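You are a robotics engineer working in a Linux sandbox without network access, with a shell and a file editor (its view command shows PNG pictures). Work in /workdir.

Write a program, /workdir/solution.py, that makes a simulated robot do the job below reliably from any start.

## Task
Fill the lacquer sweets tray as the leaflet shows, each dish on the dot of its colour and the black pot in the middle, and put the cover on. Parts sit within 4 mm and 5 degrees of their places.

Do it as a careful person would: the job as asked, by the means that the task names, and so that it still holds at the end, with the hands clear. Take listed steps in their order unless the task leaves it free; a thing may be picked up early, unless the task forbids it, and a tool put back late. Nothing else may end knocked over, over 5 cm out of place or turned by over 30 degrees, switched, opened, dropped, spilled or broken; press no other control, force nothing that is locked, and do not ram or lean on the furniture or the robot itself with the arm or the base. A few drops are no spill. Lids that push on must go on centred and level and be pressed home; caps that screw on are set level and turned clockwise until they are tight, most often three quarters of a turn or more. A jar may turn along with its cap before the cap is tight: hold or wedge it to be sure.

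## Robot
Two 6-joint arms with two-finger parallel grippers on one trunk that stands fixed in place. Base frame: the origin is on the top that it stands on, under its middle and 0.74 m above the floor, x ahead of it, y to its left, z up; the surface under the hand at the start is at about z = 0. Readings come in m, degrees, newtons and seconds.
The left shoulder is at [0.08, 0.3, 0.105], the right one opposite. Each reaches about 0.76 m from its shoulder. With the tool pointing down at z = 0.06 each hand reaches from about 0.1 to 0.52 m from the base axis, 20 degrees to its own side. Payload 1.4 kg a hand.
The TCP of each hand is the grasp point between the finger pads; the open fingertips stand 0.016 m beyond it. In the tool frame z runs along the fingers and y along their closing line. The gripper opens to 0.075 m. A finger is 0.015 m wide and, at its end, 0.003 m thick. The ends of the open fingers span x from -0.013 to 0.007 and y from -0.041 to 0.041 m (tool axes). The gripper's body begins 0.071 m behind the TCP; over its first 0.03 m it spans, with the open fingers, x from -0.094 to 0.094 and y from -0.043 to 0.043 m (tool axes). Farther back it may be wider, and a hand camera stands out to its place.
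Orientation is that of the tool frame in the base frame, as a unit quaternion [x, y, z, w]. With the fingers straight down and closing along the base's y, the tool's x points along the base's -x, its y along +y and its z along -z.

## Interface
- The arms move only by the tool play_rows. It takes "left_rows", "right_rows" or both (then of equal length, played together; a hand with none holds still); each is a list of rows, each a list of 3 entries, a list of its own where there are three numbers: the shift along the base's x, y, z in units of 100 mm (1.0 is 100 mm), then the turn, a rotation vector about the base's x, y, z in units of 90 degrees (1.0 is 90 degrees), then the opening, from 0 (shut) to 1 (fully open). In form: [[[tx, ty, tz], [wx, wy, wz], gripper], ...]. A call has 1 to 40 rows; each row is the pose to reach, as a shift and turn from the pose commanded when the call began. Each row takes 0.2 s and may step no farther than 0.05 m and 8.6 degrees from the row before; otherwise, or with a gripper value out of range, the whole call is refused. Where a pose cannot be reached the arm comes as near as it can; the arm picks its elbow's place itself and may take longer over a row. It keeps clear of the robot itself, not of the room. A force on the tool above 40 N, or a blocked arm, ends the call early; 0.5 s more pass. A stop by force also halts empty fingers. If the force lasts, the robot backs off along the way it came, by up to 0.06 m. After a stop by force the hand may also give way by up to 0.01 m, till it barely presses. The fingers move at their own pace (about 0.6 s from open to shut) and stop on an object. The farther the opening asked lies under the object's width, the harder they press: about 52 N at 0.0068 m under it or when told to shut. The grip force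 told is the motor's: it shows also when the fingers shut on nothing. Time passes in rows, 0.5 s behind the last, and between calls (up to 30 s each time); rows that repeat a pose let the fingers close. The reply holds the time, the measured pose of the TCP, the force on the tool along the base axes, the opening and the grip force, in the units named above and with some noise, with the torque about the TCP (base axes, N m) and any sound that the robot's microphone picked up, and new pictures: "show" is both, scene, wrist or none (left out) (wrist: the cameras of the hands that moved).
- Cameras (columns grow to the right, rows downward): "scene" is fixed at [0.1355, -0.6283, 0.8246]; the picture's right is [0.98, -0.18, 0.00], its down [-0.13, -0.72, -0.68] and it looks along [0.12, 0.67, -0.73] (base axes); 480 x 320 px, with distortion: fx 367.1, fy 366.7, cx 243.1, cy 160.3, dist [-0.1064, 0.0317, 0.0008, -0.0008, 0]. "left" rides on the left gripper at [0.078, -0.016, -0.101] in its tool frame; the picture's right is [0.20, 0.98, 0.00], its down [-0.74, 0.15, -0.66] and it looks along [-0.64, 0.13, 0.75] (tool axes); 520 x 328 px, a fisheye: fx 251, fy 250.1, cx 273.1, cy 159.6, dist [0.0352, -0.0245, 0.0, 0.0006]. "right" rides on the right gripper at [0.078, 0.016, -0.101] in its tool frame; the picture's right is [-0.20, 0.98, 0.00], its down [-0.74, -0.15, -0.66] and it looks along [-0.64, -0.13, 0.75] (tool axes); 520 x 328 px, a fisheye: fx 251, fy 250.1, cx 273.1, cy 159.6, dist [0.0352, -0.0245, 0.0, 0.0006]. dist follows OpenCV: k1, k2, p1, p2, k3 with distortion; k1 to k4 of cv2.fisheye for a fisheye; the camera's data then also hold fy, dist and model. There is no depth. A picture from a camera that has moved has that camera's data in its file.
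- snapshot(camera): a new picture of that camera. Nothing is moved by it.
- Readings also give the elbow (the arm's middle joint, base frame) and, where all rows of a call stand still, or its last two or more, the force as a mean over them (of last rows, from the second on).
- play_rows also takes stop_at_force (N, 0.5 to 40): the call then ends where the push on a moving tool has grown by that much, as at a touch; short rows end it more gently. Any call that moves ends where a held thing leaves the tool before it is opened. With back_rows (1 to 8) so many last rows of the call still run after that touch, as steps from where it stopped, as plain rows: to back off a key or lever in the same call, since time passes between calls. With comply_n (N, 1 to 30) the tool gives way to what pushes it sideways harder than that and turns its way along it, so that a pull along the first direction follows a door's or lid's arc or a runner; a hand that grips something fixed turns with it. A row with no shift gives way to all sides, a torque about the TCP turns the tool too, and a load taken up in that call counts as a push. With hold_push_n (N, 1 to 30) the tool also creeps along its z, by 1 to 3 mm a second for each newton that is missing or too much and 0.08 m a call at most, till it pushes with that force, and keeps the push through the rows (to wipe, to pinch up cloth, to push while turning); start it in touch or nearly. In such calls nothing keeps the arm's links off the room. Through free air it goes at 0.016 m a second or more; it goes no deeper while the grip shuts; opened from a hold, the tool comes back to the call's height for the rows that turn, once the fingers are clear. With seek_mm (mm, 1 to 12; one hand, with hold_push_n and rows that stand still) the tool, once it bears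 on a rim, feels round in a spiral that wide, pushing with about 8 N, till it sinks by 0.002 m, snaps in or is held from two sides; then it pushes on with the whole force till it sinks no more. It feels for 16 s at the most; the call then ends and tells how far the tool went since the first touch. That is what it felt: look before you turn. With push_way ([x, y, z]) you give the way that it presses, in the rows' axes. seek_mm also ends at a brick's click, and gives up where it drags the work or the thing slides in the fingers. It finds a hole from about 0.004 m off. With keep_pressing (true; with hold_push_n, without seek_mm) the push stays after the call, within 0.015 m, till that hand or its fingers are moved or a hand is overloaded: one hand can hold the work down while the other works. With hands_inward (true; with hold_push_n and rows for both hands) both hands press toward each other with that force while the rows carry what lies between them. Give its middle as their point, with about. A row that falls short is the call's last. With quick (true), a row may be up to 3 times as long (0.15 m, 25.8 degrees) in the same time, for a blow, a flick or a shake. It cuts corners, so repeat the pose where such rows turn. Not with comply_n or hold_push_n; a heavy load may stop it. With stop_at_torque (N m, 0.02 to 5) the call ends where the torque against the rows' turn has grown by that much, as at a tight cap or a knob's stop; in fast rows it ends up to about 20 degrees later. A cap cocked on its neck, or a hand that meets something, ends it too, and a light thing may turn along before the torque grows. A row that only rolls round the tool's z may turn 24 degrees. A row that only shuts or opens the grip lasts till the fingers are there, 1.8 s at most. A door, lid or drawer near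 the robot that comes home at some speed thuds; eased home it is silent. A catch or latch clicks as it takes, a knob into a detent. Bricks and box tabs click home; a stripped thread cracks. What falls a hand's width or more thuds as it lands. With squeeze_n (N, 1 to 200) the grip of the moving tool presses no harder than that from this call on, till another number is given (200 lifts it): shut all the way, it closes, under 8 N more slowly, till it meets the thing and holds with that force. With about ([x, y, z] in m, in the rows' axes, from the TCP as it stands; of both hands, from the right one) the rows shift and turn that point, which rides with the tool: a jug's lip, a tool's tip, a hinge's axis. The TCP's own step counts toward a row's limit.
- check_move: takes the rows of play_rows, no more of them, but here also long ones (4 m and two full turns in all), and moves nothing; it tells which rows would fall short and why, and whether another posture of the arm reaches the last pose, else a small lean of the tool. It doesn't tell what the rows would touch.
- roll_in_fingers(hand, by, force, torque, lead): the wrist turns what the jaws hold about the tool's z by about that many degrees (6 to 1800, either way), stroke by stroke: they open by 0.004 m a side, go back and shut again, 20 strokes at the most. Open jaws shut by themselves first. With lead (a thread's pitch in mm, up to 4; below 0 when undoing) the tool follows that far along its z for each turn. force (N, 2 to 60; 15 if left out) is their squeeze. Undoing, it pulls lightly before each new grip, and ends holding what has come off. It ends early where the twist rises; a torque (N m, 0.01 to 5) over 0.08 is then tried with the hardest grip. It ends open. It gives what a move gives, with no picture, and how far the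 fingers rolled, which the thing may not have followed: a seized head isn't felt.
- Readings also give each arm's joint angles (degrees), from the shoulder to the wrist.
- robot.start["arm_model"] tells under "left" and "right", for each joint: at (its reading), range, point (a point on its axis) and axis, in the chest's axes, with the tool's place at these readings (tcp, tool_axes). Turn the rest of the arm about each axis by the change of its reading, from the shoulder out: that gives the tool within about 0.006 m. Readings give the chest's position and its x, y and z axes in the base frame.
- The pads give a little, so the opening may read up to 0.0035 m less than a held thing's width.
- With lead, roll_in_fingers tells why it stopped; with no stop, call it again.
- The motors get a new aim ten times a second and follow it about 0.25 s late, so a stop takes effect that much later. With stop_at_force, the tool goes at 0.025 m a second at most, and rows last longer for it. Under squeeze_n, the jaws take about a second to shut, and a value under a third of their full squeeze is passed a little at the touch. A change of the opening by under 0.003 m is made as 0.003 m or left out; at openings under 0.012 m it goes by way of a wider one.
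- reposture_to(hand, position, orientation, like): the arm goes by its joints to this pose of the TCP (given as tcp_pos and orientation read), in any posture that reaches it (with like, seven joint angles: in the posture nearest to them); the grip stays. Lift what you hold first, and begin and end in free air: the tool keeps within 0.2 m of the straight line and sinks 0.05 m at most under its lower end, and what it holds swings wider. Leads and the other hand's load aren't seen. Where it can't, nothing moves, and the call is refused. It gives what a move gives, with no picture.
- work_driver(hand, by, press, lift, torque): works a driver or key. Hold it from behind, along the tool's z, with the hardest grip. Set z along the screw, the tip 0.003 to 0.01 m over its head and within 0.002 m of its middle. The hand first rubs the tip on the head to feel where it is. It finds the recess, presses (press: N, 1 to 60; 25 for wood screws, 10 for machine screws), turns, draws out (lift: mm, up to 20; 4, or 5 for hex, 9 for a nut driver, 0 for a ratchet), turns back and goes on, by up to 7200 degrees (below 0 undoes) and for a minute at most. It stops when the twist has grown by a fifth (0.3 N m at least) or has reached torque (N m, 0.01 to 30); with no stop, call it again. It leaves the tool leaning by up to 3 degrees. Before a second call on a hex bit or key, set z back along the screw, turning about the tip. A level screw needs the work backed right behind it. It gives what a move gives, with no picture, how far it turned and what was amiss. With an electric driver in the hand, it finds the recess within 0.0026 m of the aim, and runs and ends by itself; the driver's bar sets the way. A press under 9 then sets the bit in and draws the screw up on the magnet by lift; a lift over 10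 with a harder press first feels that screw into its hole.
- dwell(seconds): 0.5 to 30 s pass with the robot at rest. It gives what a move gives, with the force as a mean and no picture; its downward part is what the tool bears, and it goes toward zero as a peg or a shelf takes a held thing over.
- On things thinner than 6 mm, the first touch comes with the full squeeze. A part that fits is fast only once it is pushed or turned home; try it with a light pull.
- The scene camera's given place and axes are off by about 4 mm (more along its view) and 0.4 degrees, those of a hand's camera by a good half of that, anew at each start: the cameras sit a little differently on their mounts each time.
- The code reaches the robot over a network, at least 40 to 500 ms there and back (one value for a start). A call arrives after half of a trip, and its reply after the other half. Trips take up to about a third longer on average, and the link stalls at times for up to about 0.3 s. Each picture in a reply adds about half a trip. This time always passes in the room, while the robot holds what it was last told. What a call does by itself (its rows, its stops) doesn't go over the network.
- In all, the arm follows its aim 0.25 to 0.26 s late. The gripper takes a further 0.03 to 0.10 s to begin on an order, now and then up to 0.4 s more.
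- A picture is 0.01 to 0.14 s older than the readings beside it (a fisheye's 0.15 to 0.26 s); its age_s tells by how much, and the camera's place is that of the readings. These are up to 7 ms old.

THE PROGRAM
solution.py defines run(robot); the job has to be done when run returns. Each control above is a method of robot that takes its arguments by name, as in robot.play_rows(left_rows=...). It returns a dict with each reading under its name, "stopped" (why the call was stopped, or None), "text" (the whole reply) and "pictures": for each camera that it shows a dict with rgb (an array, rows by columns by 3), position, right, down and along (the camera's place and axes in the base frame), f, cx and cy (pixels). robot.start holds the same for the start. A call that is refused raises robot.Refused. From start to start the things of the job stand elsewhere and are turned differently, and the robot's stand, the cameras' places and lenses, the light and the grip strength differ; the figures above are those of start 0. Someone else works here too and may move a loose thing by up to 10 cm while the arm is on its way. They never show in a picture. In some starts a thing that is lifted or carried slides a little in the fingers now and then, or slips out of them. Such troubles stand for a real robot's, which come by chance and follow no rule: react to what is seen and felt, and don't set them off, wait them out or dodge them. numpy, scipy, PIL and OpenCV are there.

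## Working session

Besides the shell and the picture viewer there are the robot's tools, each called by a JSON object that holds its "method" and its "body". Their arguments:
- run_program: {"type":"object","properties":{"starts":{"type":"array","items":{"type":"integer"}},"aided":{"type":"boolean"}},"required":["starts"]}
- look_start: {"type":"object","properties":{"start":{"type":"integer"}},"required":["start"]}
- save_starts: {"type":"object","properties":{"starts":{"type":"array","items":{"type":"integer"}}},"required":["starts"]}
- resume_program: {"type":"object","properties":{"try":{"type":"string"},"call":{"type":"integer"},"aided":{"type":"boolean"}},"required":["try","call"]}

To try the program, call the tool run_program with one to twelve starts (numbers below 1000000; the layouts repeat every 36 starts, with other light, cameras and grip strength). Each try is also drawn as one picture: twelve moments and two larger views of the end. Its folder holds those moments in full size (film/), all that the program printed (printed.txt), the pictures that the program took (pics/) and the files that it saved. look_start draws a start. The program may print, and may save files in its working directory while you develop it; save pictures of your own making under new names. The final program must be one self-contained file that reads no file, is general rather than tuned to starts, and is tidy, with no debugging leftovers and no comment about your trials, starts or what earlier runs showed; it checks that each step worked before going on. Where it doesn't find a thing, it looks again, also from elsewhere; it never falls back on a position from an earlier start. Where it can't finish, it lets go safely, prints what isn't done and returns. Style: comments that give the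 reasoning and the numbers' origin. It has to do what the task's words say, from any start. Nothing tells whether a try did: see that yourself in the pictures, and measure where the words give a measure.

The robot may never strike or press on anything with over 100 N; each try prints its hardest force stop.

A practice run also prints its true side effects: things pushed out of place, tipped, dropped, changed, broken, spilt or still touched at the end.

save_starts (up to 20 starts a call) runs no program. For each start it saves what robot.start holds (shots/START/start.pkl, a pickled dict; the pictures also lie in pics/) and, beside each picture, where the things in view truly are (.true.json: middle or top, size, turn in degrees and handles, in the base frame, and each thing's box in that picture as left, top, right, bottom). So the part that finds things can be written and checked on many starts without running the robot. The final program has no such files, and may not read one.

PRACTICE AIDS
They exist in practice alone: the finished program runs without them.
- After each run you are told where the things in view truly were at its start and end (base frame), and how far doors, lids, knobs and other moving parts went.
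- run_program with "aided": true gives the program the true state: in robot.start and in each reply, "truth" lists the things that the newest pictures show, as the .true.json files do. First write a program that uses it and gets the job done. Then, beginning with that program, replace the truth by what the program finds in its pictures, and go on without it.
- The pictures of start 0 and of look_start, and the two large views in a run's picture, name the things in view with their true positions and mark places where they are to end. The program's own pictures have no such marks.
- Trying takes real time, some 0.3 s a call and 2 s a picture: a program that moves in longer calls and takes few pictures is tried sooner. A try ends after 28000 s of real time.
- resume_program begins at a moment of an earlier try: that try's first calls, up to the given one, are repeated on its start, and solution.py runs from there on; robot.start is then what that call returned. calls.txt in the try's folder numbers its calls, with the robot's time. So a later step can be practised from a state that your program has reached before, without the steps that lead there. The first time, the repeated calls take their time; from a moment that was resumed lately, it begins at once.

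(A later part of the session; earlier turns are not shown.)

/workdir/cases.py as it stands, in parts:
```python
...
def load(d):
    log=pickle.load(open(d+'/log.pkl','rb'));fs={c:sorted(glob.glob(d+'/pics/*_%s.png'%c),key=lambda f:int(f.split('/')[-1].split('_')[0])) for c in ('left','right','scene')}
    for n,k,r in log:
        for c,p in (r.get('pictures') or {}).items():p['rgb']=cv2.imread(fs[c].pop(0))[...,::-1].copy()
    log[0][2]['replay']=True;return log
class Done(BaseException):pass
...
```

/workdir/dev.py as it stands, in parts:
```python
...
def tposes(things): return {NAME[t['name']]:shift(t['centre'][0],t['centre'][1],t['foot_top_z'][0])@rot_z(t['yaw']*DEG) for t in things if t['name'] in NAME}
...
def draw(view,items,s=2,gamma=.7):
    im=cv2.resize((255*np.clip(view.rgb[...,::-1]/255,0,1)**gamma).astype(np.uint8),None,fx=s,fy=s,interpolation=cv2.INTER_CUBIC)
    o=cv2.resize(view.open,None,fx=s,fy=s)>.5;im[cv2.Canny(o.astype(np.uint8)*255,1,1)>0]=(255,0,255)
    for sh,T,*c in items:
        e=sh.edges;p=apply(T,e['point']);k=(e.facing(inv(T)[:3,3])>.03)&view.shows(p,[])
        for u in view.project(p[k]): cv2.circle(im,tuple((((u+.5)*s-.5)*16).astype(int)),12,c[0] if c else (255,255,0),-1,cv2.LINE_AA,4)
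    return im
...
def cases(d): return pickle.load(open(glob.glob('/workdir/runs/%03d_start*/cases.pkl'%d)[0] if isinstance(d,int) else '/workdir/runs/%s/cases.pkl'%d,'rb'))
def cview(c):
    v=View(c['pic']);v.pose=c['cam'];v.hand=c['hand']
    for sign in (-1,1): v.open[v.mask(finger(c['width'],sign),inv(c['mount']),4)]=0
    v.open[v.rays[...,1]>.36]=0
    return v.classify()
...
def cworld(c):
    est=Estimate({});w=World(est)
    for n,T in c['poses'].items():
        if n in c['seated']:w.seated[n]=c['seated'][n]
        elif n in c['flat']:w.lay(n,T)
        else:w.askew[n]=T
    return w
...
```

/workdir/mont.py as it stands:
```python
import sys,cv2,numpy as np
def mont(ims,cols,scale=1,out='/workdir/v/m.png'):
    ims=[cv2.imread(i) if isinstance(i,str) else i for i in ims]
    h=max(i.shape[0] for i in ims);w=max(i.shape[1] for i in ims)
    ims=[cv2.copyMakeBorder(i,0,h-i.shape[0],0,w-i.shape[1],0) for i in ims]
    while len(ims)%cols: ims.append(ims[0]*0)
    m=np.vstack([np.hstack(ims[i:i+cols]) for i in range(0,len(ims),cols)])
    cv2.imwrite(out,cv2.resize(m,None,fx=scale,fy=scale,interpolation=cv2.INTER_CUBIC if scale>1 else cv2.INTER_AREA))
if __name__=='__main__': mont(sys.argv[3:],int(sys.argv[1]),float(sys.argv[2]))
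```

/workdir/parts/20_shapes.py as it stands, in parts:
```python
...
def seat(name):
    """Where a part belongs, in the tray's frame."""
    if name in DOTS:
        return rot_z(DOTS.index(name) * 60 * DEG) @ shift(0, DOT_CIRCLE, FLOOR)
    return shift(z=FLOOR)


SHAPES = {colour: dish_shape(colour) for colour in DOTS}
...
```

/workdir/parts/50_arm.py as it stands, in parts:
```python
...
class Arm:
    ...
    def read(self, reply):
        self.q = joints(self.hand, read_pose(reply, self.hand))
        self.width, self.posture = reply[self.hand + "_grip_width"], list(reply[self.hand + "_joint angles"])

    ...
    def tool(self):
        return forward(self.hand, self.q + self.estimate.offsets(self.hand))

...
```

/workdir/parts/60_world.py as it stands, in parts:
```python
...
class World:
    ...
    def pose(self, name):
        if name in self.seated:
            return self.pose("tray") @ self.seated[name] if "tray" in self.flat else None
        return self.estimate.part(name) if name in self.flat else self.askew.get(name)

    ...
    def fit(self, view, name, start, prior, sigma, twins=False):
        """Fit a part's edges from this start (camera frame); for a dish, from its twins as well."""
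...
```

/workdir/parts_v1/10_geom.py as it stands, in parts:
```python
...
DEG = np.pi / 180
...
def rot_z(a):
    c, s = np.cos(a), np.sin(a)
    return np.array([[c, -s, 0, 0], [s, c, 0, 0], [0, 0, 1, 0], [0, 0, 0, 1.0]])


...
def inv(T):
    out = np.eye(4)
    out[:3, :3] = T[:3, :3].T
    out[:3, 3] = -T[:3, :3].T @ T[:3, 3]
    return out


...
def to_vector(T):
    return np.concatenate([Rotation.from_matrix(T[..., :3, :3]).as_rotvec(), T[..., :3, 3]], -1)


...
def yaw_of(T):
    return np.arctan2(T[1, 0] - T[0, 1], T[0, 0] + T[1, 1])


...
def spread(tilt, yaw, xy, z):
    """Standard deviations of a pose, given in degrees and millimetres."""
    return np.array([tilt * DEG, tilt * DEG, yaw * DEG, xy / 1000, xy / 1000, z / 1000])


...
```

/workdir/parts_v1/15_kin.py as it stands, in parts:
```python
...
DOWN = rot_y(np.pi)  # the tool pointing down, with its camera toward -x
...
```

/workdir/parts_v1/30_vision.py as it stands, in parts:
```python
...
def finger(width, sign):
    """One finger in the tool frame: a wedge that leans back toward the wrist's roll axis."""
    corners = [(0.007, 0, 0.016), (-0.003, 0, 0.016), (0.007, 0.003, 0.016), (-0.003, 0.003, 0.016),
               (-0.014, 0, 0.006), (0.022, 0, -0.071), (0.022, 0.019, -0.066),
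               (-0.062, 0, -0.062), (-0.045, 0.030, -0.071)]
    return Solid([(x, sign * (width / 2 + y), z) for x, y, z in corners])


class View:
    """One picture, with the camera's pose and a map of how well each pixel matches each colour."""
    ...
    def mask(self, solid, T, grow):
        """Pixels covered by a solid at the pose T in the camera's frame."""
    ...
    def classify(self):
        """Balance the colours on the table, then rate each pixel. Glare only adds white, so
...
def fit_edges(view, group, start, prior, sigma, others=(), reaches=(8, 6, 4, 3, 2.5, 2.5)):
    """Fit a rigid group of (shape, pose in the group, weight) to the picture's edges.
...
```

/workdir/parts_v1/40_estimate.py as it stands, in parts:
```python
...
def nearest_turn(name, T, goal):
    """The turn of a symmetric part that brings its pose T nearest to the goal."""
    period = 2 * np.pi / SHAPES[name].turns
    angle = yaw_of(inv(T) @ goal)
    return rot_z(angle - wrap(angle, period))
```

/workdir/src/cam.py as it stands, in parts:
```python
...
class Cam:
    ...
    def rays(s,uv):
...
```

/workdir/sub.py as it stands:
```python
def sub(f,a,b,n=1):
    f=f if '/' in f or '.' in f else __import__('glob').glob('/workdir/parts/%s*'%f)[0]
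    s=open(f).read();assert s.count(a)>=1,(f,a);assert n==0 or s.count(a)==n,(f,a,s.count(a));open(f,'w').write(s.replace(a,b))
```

```bash
cd /workdir && (python3 cases.py runs/015_start2 & python3 cases.py runs/015_start8; wait); for s in 2 8; do grep -e 'track tray' -e 'held vs' -e 'in hand' -e 'insert cover' runs/015_start$s/printed.txt | awk '/insert cover/{f=1} f' | grep -v 'in hand' | head -34 | cut -c1-130; done
```

```text
runs/015_start2 6 16 440
runs/015_start8 6 16 452
279   464 == insert cover
281   469    track tray sup 0.37 amt  44 match 0.20 [  0.0  -0.1  -0.1][  0.5  -0.1  -0.4]
281   469    held vs seat [  0.5   0.9   0.6][ -5.1   1.0  71.5] TRUE [ -3.1  -0.7  68.5] yaw 1 tilt 1
284   473    track tray NONE 
288   487 == insert cover
291   501    track tray sup 0.33 amt  42 match 0.18 [  0.0   0.0   0.1][ -2.6  -1.8   0.8]
291   501    held vs seat [ -1.8  -4.7  -1.6][  3.8  -3.3  65.5] TRUE [  1.7  -3.2  51.5] yaw -2 tilt 5
295   506    track tray NONE 
299   520 == insert cover
302   533    track tray sup 0.44 amt  64 match 0.20 [  0.8   0.8   0.3][ -2.4  -0.0   2.2]
302   533    held vs seat [ -1.5  -8.5  -3.6][ 10.5  -3.8  68.3] TRUE [  4.7  -3.5  45.5] yaw -4 tilt 9
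305   538    track tray NONE 
329   596 == insert cover
331   601    track tray sup 0.35 amt  78 match 0.14 [  1.5   0.5   0.6][ -3.0   2.4   0.6]
331   601    held vs seat [ -0.7  -0.3  -0.0][  4.0  -3.0  68.1] TRUE [  3.8  -2.4  66.5] yaw -0 tilt 1
334   605    track tray NONE 
338   620 == insert cover
341   632    track tray sup 0.42 amt  90 match 0.16 [  1.0   0.1   0.5][  1.8  -0.0  -2.0]
341   632    held vs seat [ -2.9 -12.9  -9.1][ 17.4  -5.3  70.8] TRUE [  9.0  -0.9  40.5] yaw -9 tilt 14
346   639    track tray NONE 
350   654 == insert cover
353   668    track tray sup 0.40 amt 116 match 0.22 [ -0.7  -0.2  -2.6][ 24.8 -28.8   2.8]
375   708 == insert cover
377   713    track tray NONE 
381   728 == insert cover
384   741    track tray sup 0.32 amt  59 match 0.15 [  0.3  -0.8   0.0][ -2.2   2.0   2.8]
384   741    held vs seat [ -1.8  -5.6  -8.8][  9.3  -5.9  68.9] TRUE [  5.7  -4.4  55.5] yaw -9 tilt 6
386   744    track tray NONE 
390   758 == insert cover
393   770    track tray sup 0.29 amt  56 match 0.12 [  0.2  -1.2  -0.1][ -2.3  -0.2   2.9]
393   770    held vs seat [ -0.8  -0.0   0.2][  2.8  -2.9  68.9] TRUE [  2.8  -3.2  67.5] yaw 1 tilt 1
396   774    track tray NONE 
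433   852 == insert cover
435   860    track tray sup 0.37 amt  83 match 0.15 [  0.5   0.1  -0.3][ -2.9   0.7   3.8]
301   452 == insert cover
303   457    track tray sup 0.50 amt  55 match 0.18 [ -0.5  -0.4   0.1][ -2.4  -0.6   7.5]
303   457    held vs seat [ -1.9   1.7  -0.4][ -0.7   0.7  68.0] TRUE [  2.1   0.8  60.5] yaw -1 tilt 3
307   462    track tray sup 0.46 amt  58 match 0.10 [  0.0  -1.2   0.3][  2.8   2.0  -0.2]
307   462    held vs seat [ -0.4   0.8  -0.1][ -2.4  -0.6  46.8] TRUE [  0.0   0.0  41.5] yaw -1 tilt 1
312   467    track tray NONE 
316   480 == insert cover
319   492    track tray sup 0.54 amt  57 match 0.18 [  0.0  -0.6  -0.0][ -1.2  -2.5   3.4]
319   492    held vs seat [-16.7  13.0  10.0][-12.5 -21.4  76.7] TRUE [ -2.8  -8.8  21.5] yaw 8 tilt 21
341   532 == insert cover
343   539    track tray sup 0.70 amt 135 match 0.38 [  0.7  -0.7  -0.2][  2.0   1.0   1.9]
343   539    held vs seat [  0.8   2.1  -0.4][ -8.4  -0.7  73.4] TRUE [ -6.2  -2.5  68.5] yaw -1 tilt 2
346   542    track tray NONE 
350   554 == insert cover
353   565    track tray sup 0.50 amt  97 match 0.25 [  1.0  -0.7   0.2][  3.9   2.4   0.1]
353   565    held vs seat [  0.7   2.1  -0.2][ -6.0  -1.4  74.0] TRUE [ -2.5   6.2  38.5] yaw -7 tilt 14
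358   570    track tray NONE 
362   582 == insert cover
365   593    track tray sup 0.58 amt  89 match 0.24 [  0.1   0.8   0.5][ -0.2   0.9   1.1]
365   593    held vs seat [  3.8  -5.4  -4.7][  8.0   4.0  58.1] TRUE [  6.2   1.5  43.5] yaw -2 tilt 11
368   596    track tray NONE 
396   650 == insert cover
398   655    track tray sup 0.72 amt 148 match 0.42 [  0.6  -0.1   0.2][  2.0   2.0   2.3]
398   655    held vs seat [  0.3   1.0  -0.3][ -2.3  -0.3  70.5] TRUE [ -0.1  -1.0  68.5] yaw -1 tilt 1
402   658    track tray NONE 
410   674 == insert cover
413   684    track tray sup 0.69 amt 133 match 0.32 [ -1.0   0.5   0.2][  4.6   0.4   0.5]
413   684    held vs seat [  4.8  -2.2  -1.4][ -1.1   6.6  69.0] TRUE [ -1.9   2.5  55.5] yaw -2 tilt 6
416   687    track tray NONE 
422   700 == insert cover
425   711    track tray sup 0.71 amt 135 match 0.34 [ -0.8   0.2   0.0][  3.1   0.8   0.7]
425   711    held vs seat [  0.0  -0.4   0.4][  0.0  -1.3  67.6] TRUE [  0.2  -1.4  65.5] yaw -0 tilt 1
428   714    track tray sup 0.25 amt  65 match 0.09 [ -1.0  -1.5  -0.9][-14.9   9.8 -19.6]
428   714    held vs seat [  0.3  -0.2   0.9][ 14.9  -9.1  45.7] TRUE [  0.0   0.0  42.5] yaw -0 tilt 1
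```

```bash
cd /workdir && python3 - <<'E'
from sub import sub
sub('cases.py',"    for n,k,r in log:\n","    for n,k,r in log:\n        r.setdefault('text',' '.join(v for a,v in r.items() if 'fall short' in a))\n")
E
(python3 cases.py runs/015_start2 & python3 cases.py runs/015_start8; wait); cat > t25.py <<'E'
exec(open('dev.py').read())
ims=[]
for d,I in (('015_start2',(281,284,331,334)),('015_start8',(303,307,312,346,439))):
    C=cases(d)
    for i in I:
        c=C[i];v=cview(c)
        for s in SHAPES['cover'].screens:v.open[v.mask(s,c['held_seen'],2)]=0
        ims.append(draw(v,[(SHAPES['cover'],c['held_seen'])],1.25))
mont(ims,3)
E
python3 t25.py
```

```text
runs/015_start8 128 449 452
runs/015_start2 122 438 440
```

View /workdir/v/m.png

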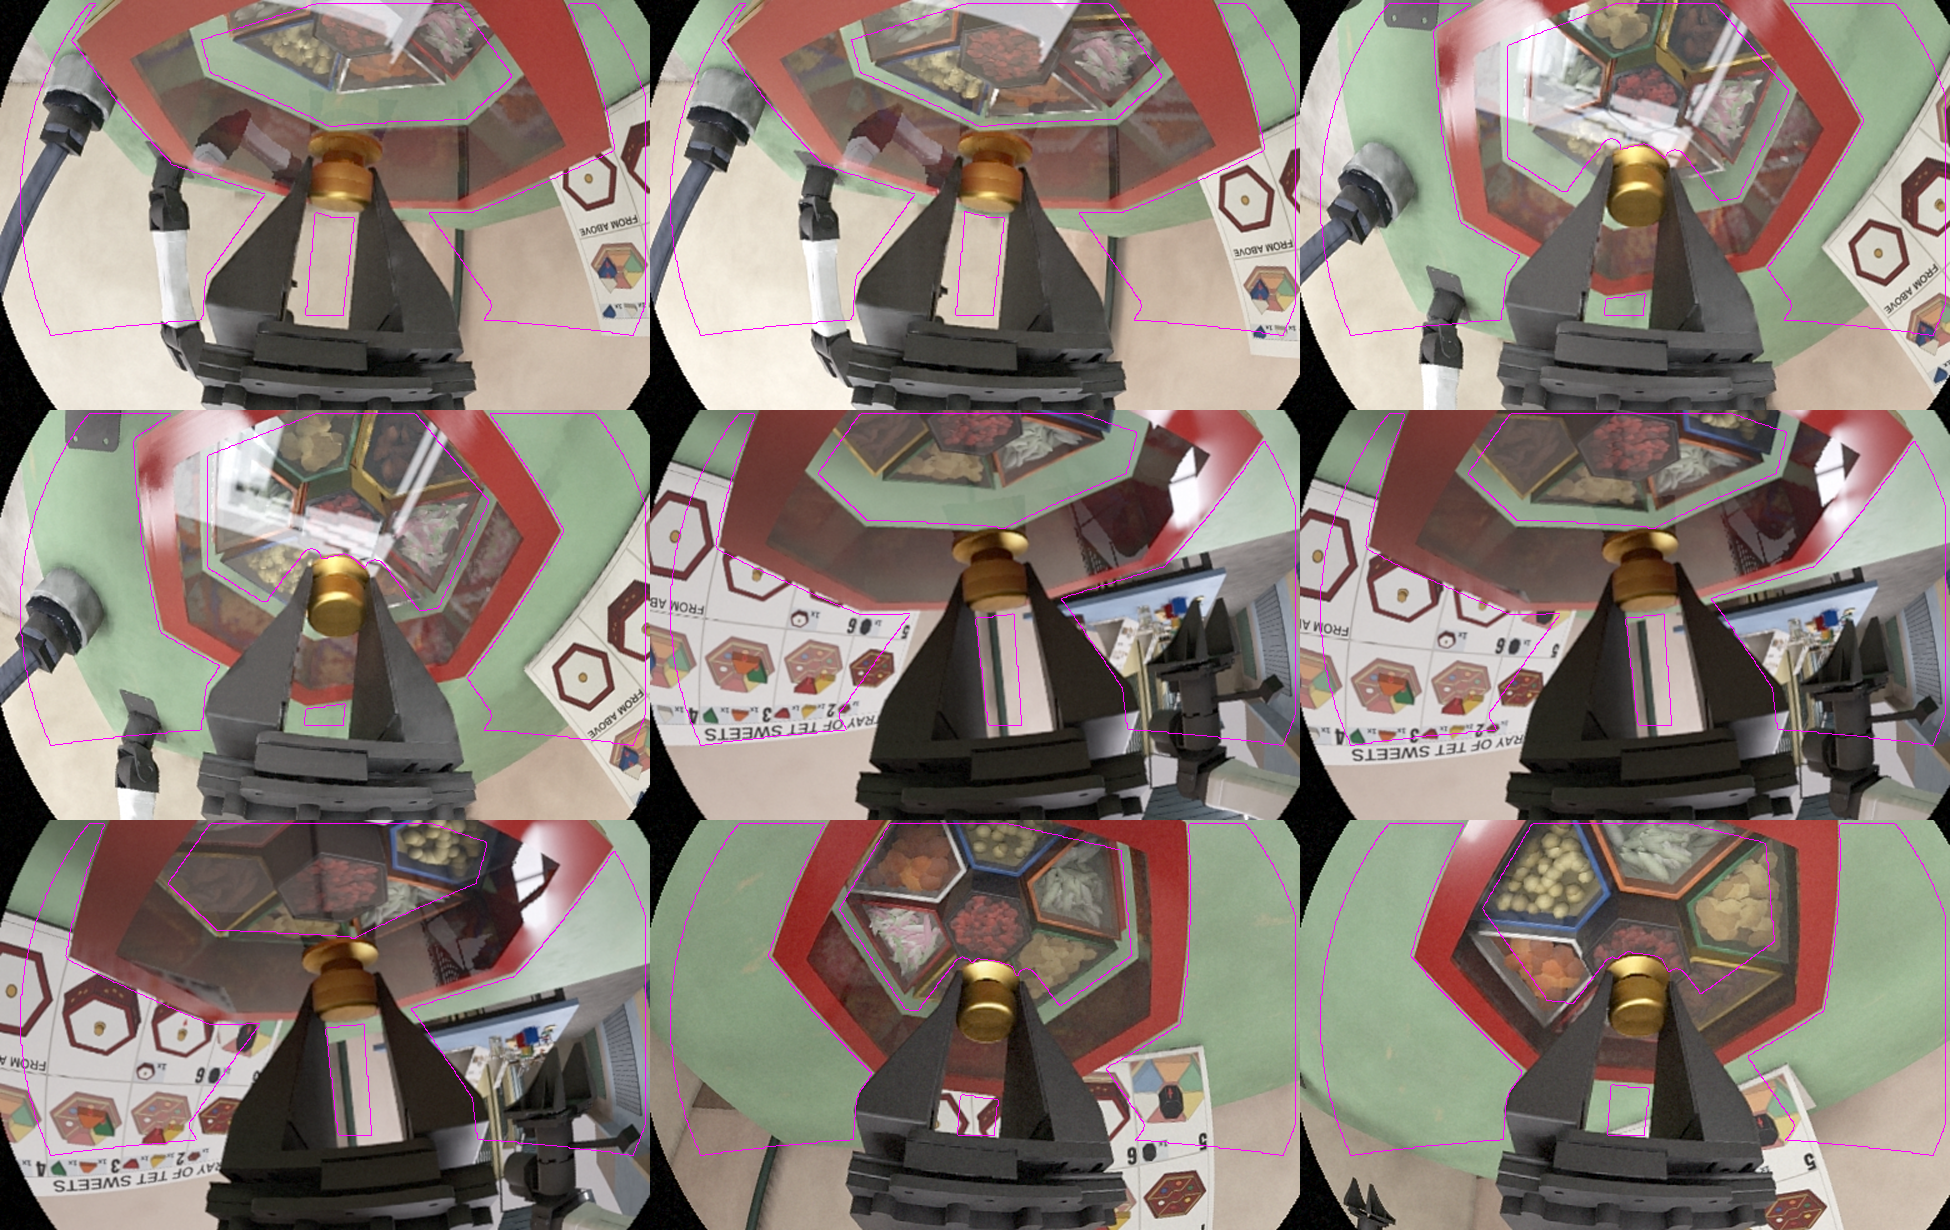

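```bash
cd /workdir && grep -e 'in hand' -e '== ' -e 'held vs' -e reached runs/015_start0/printed.txt | head -16 | cut -c1-140; grep -e 'in hand' -e '== ' runs/015_start3/printed.txt | head -4| cut -c1-140; sed -n 1,22p runs/015_start21/printed.txt | grep -v glance | cut -c1-140; grep -h 'held vs' runs/015_start*/printed.txt runs/013*/printed.txt | python3 -c "
import sys,re,numpy as np
R=[]
for l in sys.stdin:
    n=[float(x) for x in re.findall(r'-?\d+\.?\d*',l)]
    if len(n)==13 and 18<n[7]<24:R.append([n[5]-n[8],n[6]-n[9],n[7]-n[10],n[4]-n[11],n[0]])
R=np.array(R);np.set_printoptions(precision=1,suppress=True,linewidth=200);print(R.T[:4]);print(np.median(R,0),R.std(0))"
```

```text
 18    30 == pick yellow left tilt 5 lean 0 open 75 at [146.3  29.6   0.0] q [-67.7  17.8 105.8  60.9   2.1 -24.7]
 28    69    in hand sup 0.93 amt  87 [  0.1  -0.2  -0.2][  0.1  -3.3   0.3]
 28    69 == set down yellow
 30    74    in hand sup 0.87 amt  82 [ -0.0   0.0  -0.0][ -0.1  -0.1  -0.0]
 37    84 == pick yellow left tilt 0 lean 0 open 75 at [170.7 -73.5   0.0] q [-67.9  25.3  94.2  60.5  -0.0 -107.5]
 48   106    in hand sup 0.90 amt 103 [  0.6  -0.2   0.3][  0.6  -1.2  -1.4]
 48   106 == insert yellow
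 50   111    in hand sup 0.77 amt  89 [  0.0  -0.0   0.0][  0.0  -0.1   0.1]
 50   111    held vs seat [  0.2  -0.6   0.9][  2.7   0.9  70.3] TRUE [  1.8  -0.0  70.5] yaw 1 tilt 0
 52   113    in hand sup 0.78 amt  89 [  0.0  -0.0  -0.0][  0.0  -0.0  -0.1]
 52   113    held vs seat [  0.2  -0.2   0.6][  0.5   0.8  46.2] TRUE [ -0.4  -0.1  46.5] yaw 1 tilt 0
yellow: the place cannot be reached with this grip
 53   116 == set down yellow
 55   119    in hand sup 0.77 amt  88 [  0.0  -0.0   0.0][ -0.0   0.1   0.0]
 64   131 == pick yellow left tilt 10 lean 0 open 75 at [256.8 324.8   0.0] q [  7.1 -13.5 136.1  47.4   0.1   0.5]
 74   147    in hand sup 0.79 amt  94 [  0.0  -2.3   0.8][ -0.9  -1.9  -2.1]
 18    30 == pick yellow left tilt 5 lean 0 open 75 at [154.7 -33.7   0.0] q [-74.4  23.1  96.6  55.4   0.3   3.3]
 29    73    in hand sup 0.85 amt  98 [  0.3  -1.0   0.6][  0.8  -0.9  -2.1]
 29    73 == set down yellow
 31    78    in hand sup 0.82 amt  94 [  0.0  -0.0   0.1][ -0.1   0.0   0.1]
 17    33 survey red MISSING yellow[236.2 -226.5] green[454.8 447.5] orange[409.0 254.7] blue[197.4 -374.6] white[ 67.2 109.6] pot[275.7 239
 18    33 == pick yellow right tilt 25 lean 0 open 75 at [236.2 -226.5   0.0] q [ 28.4 -28.5 146.5  41.5  14.6  33.9]
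 20    59    track yellow sup 1.00 amt 120 match 0.81 [  0.4   0.6  -0.6][  0.6   7.6   2.7]
 20    59    RELAID blue [ -0.2  -1.2 -118.1][ -6.2  -0.8  -3.2]
 22    63    track yellow sup 0.87 amt 139 match 0.90 [ -0.2   0.1  -0.1][  0.5   1.8   2.1]
 24    68    play right {'stop_at_force': 15} stopped: None width 75.1 F [ -0.3  -1.5   0.3] [ -0.2   0.3  -0.2][  0.3  -0.3   0.3]
 24    68    settled [ -0.2   0.3  -0.2][  0.3  -0.3   0.3] F [ -0.3  -1.5   0.3]
 25    71    play right {'squeeze_n': 30} stopped: None width 55.5 F [  2.7   0.6   0.8] 
 27    73    in hand sup 0.63 amt  64 [  1.8  -0.6   1.2][ -2.3   0.1   1.6]
 27    73 == insert yellow
 29    78    in hand sup 0.60 amt  61 [  0.0  -0.2   0.0][  0.0  -0.0  -0.0]
 29    78    track tray sup 0.94 amt 171 match 0.63 [ -0.1   0.7  -0.6][  9.7   2.5   9.4]
 29    78    held vs seat [  2.1  -0.3   0.8][ -9.4   7.4  63.1] TRUE [-13.8   7.7  62.5] yaw 2 tilt 2
 32    84    settled [  0.1  -0.0  -0.1][ -0.1  -0.3  -0.5] F [  4.0   6.1   1.3]
 33    84    in hand sup 0.56 amt  58 [  0.0  -0.1   0.1][  0.0   0.0  -0.1]
 33    84    track tray sup 0.94 amt 160 match 0.63 [  0.2   0.8  -0.1][  0.6  -0.1   1.4]
 33    84    held vs seat [ -0.3  -0.3   0.1][  0.4  -0.3  45.5] TRUE [ -4.0   0.7  46.5] yaw 2 tilt 0
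 35    88    settled [  0.2   0.0  -0.1][ -0.4  -0.7  -0.4] F [  1.2   1.8  -1.7]
 36    88    in hand sup 0.58 amt  59 [  0.0  -0.1   0.0][  0.0   0.0  -0.0]
 36    88    track tray sup 0.90 amt 151 match 0.62 [  0.1   0.7  -0.2][  0.5   0.5   2.0]
[[   1.3    0.3    2.5    1.2    2.4   -1.3   -1.2    2.5    4.1    0.5    1.2   -1.     2.     2.    -0.9    1.2   -1.2   -1.9    1.5    1.2   -2.1    1.5    2.     0.     0.4    1.2   -1.3    1.6
    -0.1    1.4  220.5    1.8   -0.9    1.1   -3.9    1.1    1.7]
 [   1.3    0.7    2.     0.2    0.6   -0.4   -0.4    0.2   -1.    -0.2    0.4    1.3    0.5    1.6    0.4    0.9    0.2   -0.4    0.7    0.8    0.     1.2    6.1   -2.1    0.9    0.3   -0.1    0.5
     0.5    0.3   79.4    1.     0.1    0.4    1.    -0.3    1.5]
 [   0.2    0.7   -1.2   -0.3   -1.2   -0.6   -1.3   -0.6   -1.1    0.7   -0.7   -1.1   -1.    -0.9    0.2   -0.6   -1.2   -0.2   -2.3   -1.1   -0.7   -1.1   -4.4    5.1   -0.3   -0.3   -0.7   -0.8
    -0.9   -0.3   27.2   -0.5   -1.2   -0.3   -1.8   -0.4   -0.5]
 [  -0.8    0.2   -1.1    0.2   -0.2    0.    -0.    -0.1   -1.9   -0.3   -1.1   -0.    -1.4   -1.    -0.1   -0.8    0.2    0.9    0.3   -0.1    1.     0.1    0.3   -0.1   -0.2   -0.9   -0.1   -1.
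     0.1   -0.  -179.    -0.9   -0.     0.1    1.    -0.5   -0.3]]
[  1.2   0.5  -0.7  -0.1 135. ] [35.7 12.8  4.7 29.  85.2]
```

```bash
cd /workdir && (python3 cases.py runs/015_start21:60 & python3 cases.py runs/015_start0:110; wait); cat > t26.py <<'E'
exec(open('dev.py').read())
ims=[]
for d,I in (('015_start21',(27,36)),('015_start0',(28,100))):
    C=cases(d)
    for i in I:
        c=C[i];v=cview(c)
        ims.append(draw(v,[(SHAPES[c['held']],c['held_seen']),(SHAPES['tray'],inv(v.pose)@c['poses']['tray'],(0,255,0))],3)[:700,300:1260])
mont(ims,2)
E
python3 t26.py
```

```text
runs/015_start21 20 59 60
runs/015_start0 32 109 110
```

View /workdir/v/m.png

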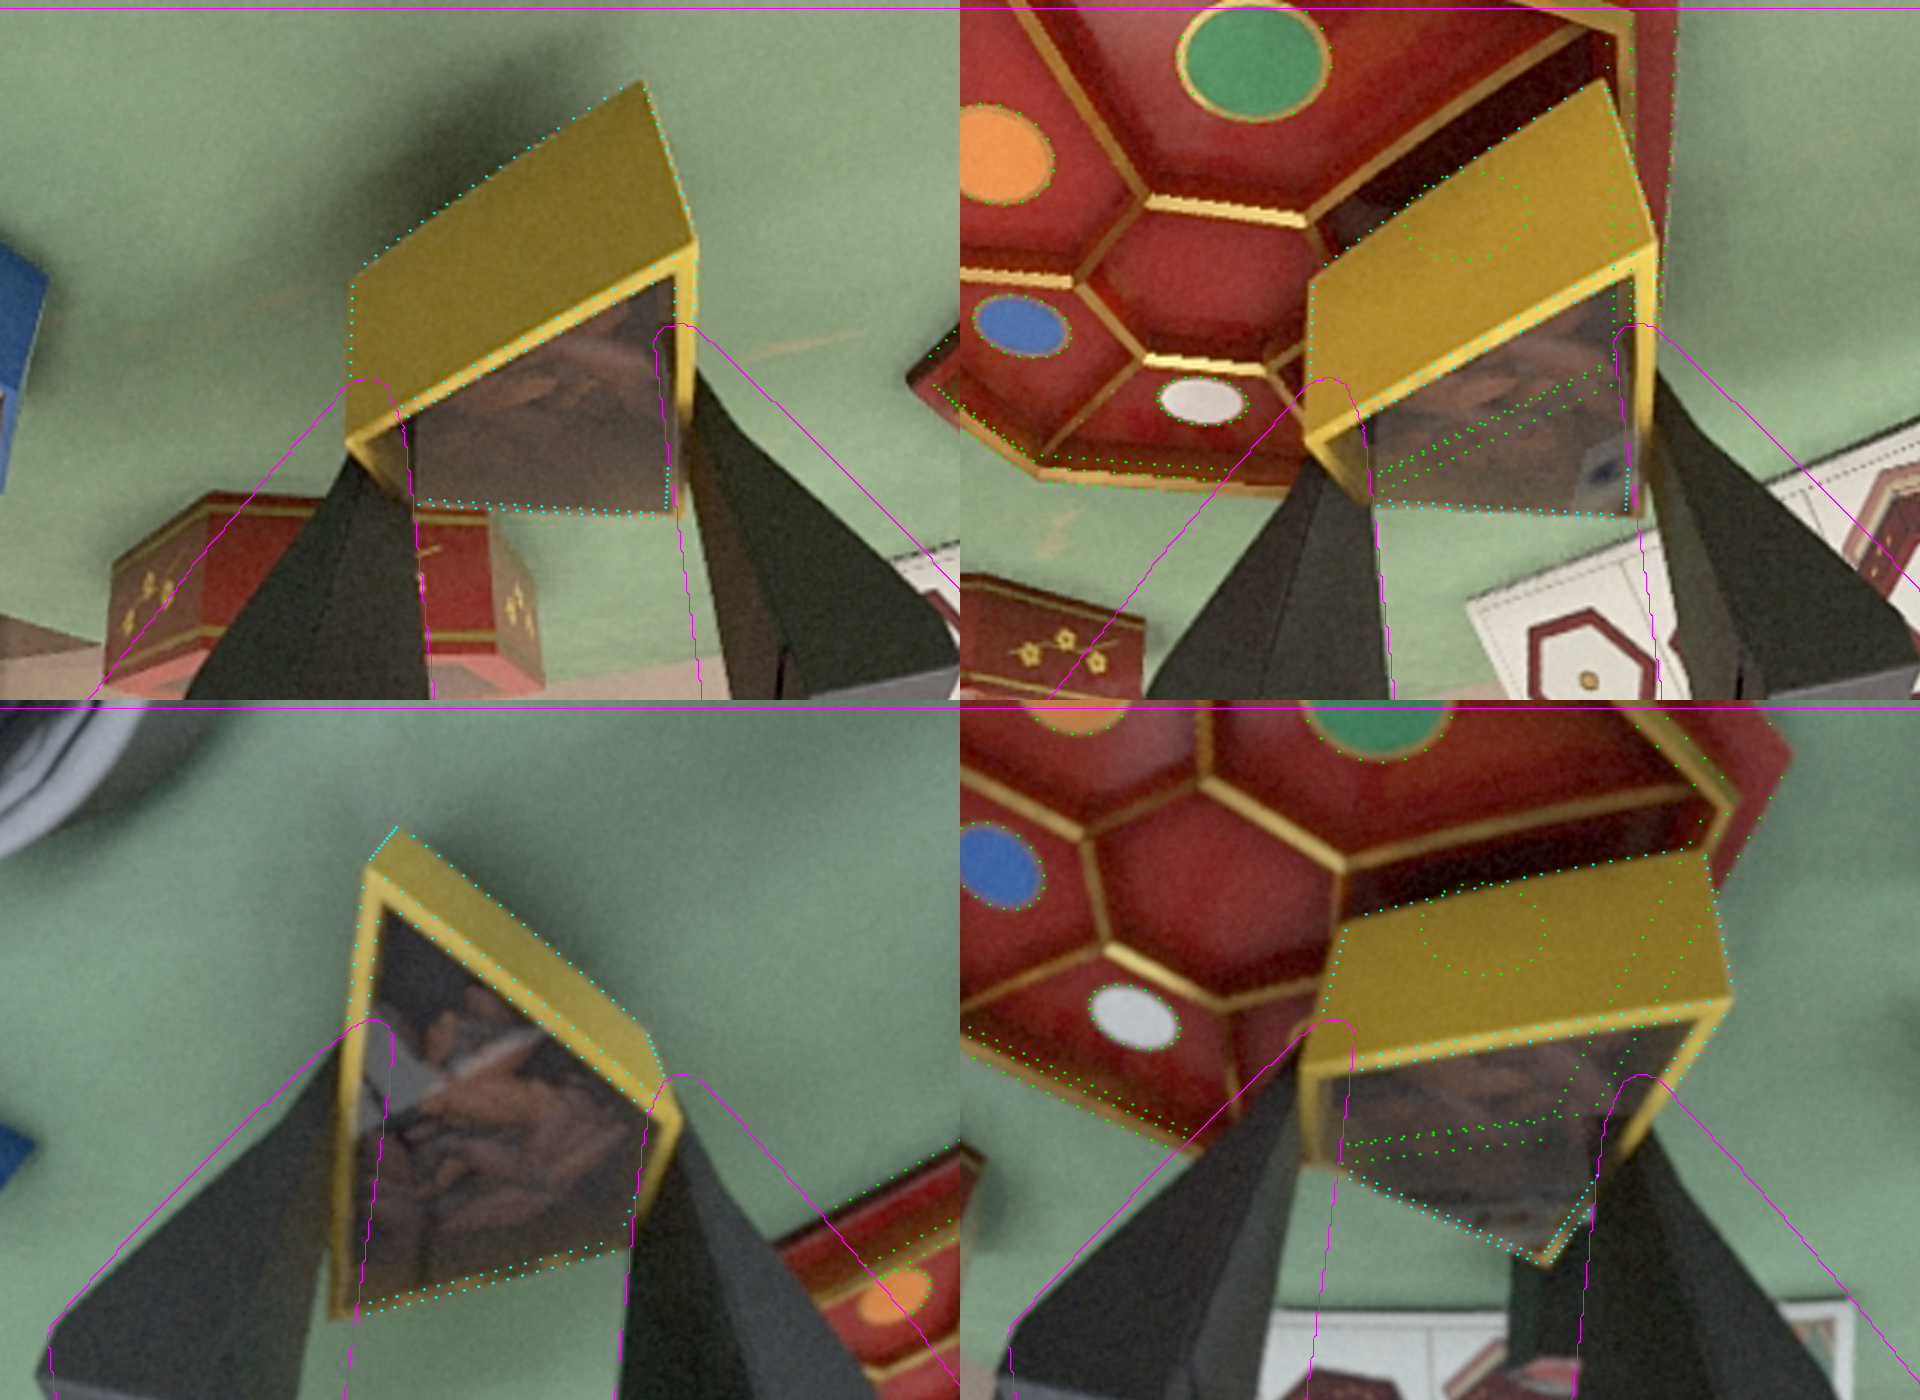

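```bash
cd /workdir && (for s in 0 21 27; do python3 cases.py runs/015_start$s; done & python3 cases.py runs/015_start3; wait); cat > t27.py <<'E'
exec(open('dev.py').read())
import types
def bare(c):
    v=View(c['pic']);v.pose=c['cam'];v.hand=c['hand'];v.open[v.rays[...,1]>.36]=0;return v.classify()
R=[]
for d in ['013_start0','013_start3']+['015_start%d'%s for s in (0,3,2,21,27,8)]:
    for i,c in cases(d).items():
        n=c['held']
        if n in (None,'cover') or 'tray' not in c['poses'] or n not in c['truth'] or c['truth'][n]['tilt']>2:continue
        tp=tposes(c['truth'].values());X=inv(tp['tray'])@tp[n];X[2,3]=c['truth'][n]['centre'][2]-SHAPES[n].height/2
        if not(.02<X[2,3]<.06) or np.hypot(*(X[:2,3]-seat(n)[:2,3]))>.01:continue
        v=cview(c);w=cworld(dict(c,flat={'tray'}));v.carried=[(SHAPES[n],c['held_seen'])];v.open[v.mask(SHAPES[n].solids[0],c['held_seen'],2)]=0
        T=inv(v.pose)@w.pose('tray');ft=w.fit(v,'tray',T,T,spread(2,6,15,6));tool=inv(c['mount']);row=[]
        b=bare(c);fing=[(types.SimpleNamespace(screens=[finger(c['width']+.008,s) for s in (-1,1)]),tool)]
        place=inv(tool)@c['held_seen'];g=[(SHAPES[n],place,1.)];sl=np.r_[np.array([1.2,10,1.2])*DEG,.008,.0025,.008]
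        f=fit_edges(b,g,tool,tool,sl,fing)
        for H in (c['held_seen'],f.pose@place):
            E=inv(T)@H;D=inv(X)@E;D=D@nearest_turn(n,D,np.eye(4))
            Rt=(inv(H)@tool)[:3,:3];ax=rot_z(yaw_of(inv(H)@tool@DOWN))[:3,:3]   # level tool axes
            E0=X@nearest_turn(n,X,E);e=to_vector(inv(E0)@E);row+=[*(ax.T@e[3:]*1e3),e[2]/DEG]
        tilt=to_vector(rot_z(-yaw_of(inv(H)@tool@DOWN))@inv(H)@tool@DOWN)[1]/DEG
        R.append(row+[tilt,f.support,f.amount,c['hand']=='right']);print(d,i,n[:3],np.array(R[-1]))
R=np.array(R);pickle.dump(R,open('v/R.pkl','wb'))
for h in (0,1):print('mean',R[R[:,-1]==h].mean(0),'\nsd  ',R[R[:,-1]==h].std(0))
E
python3 t27.py | awk 'NR%3==0 || /mean|sd/' | cut -c1-130
```

```text
runs/015_start0 43 135 137
runs/015_start3 66 213 215
runs/015_start21 26 74 76
runs/015_start27 47 140 142
013_start0 90 red [  2.09   0.09  -0.35  -0.82   1.14   0.04   0.61  -0.38  -0.66   0.76 123.49   0.00]
013_start0 119 ora [  1.34   0.11  -1.71  -0.06   0.64  -0.03  -0.90  -0.29   0.13   0.91 145.89   0.00]
013_start0 169 whi [ -0.14   0.38  -0.76   0.08  -0.66   0.33  -0.08  -0.04   0.53   0.86 137.64   0.00]
013_start3 51 yel [  1.38   0.29  -1.32  -0.03   0.76   0.07  -0.82   0.13  -4.96   0.80 131.29   0.00]
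013_start3 151 ora [  1.12  -0.52  -1.34  -0.04   0.63  -0.67  -0.81  -0.26  -0.01   0.87 139.34   0.00]
013_start3 181 gre [ 1.06  0.33 -1.33  0.10 -0.48 -0.27  0.25  0.56 -0.61  0.49 79.45  0.00]
013_start3 244 blu [ 0.39 -0.53 -1.44 -0.01  0.32 -0.22 -1.61 -0.02  0.45  0.38 60.06  1.00]
013_start3 276 pot [  2.16  -0.67  -1.50  -0.30   2.75  -1.06  -2.04  -0.70 -16.85   0.42  45.43   1.00]
015_start0 100 yel [  1.34   1.22  -0.81  -0.76  -0.40   0.79   0.30  -0.13 -20.26   0.67 109.10   0.00]
015_start3 86 red [  2.49   1.15  -2.04  -0.25   0.97   0.85  -0.80   0.30  -9.89   0.70 113.79   0.00]
015_start3 152 ora [  0.85  -0.33  -1.84  -0.14   0.20  -0.51  -1.07  -0.37   0.55   0.87 137.86   0.00]
015_start2 67 yel [  0.89   0.38  -0.28   0.23   0.56   0.32  -0.00   0.40   5.11   0.90 147.48   0.00]
015_start2 110 red [  2.55   1.88  -2.22  -1.10  -0.15   1.17  -0.28  -0.26 -10.94   0.67 110.11   0.00]
015_start2 177 gre [ 2.29  0.88 -1.29 -0.23  0.42  0.21  0.47  0.34 -1.32  0.56 90.69  0.00]
015_start2 206 whi [  1.34   0.42  -1.56   0.02   0.92   0.56  -1.18   0.14   1.64   0.89 142.32   0.00]
015_start2 254 pot [ 2.28 -0.01 -1.12 -0.25 -0.06 -0.84 -1.49 -0.69 -5.16  0.44 47.73  0.00]
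015_start21 36 yel [  3.96  -1.29  -1.13  -1.95   0.59  -0.33   0.92  -0.54 -24.74   0.65 106.50   1.00]
015_start27 72 red [  1.15  -0.48  -1.17  -0.84   0.10  -0.24  -0.04  -0.54   1.27   0.66 105.86   1.00]
015_start27 102 ora [  1.03  -1.29  -2.11  -0.02   0.57  -1.37  -1.76  -0.27   0.80   0.86 140.09   1.00]
015_start8 61 red [  1.95   0.47  -1.30   0.82   1.48   0.59  -0.62   0.75   0.33   0.65 104.35   0.00]
015_start8 116 ora [  1.54   0.68  -2.26   0.26   0.89   0.63  -1.72   0.47  -0.58   0.86 140.13   0.00]
015_start8 217 whi [  2.05   0.96  -2.21   0.23   1.07   0.76  -1.16  -0.02  -0.30   0.93 149.89   0.00]
015_start8 248 blu [ 1.59  1.20 -2.11  0.12 -1.11  0.16  0.01  0.87 -9.70  0.60 97.47  0.00]
mean [  1.48   0.50  -1.36  -0.12   0.47   0.22  -0.30   0.04  -3.01   0.73 117.94   0.00] 
sd   [  0.81   0.56   0.69   0.54   1.14   0.52   0.87   0.48   7.92   0.15  25.46   0.00]
mean [  1.71  -0.55  -1.37  -0.76   0.60  -0.30  -0.52  -0.55  -7.04   0.67 104.87   1.00] 
sd   [  1.15   0.61   0.61   0.69   1.01   0.64   1.10   0.45   9.63   0.16  31.57   0.00]
```

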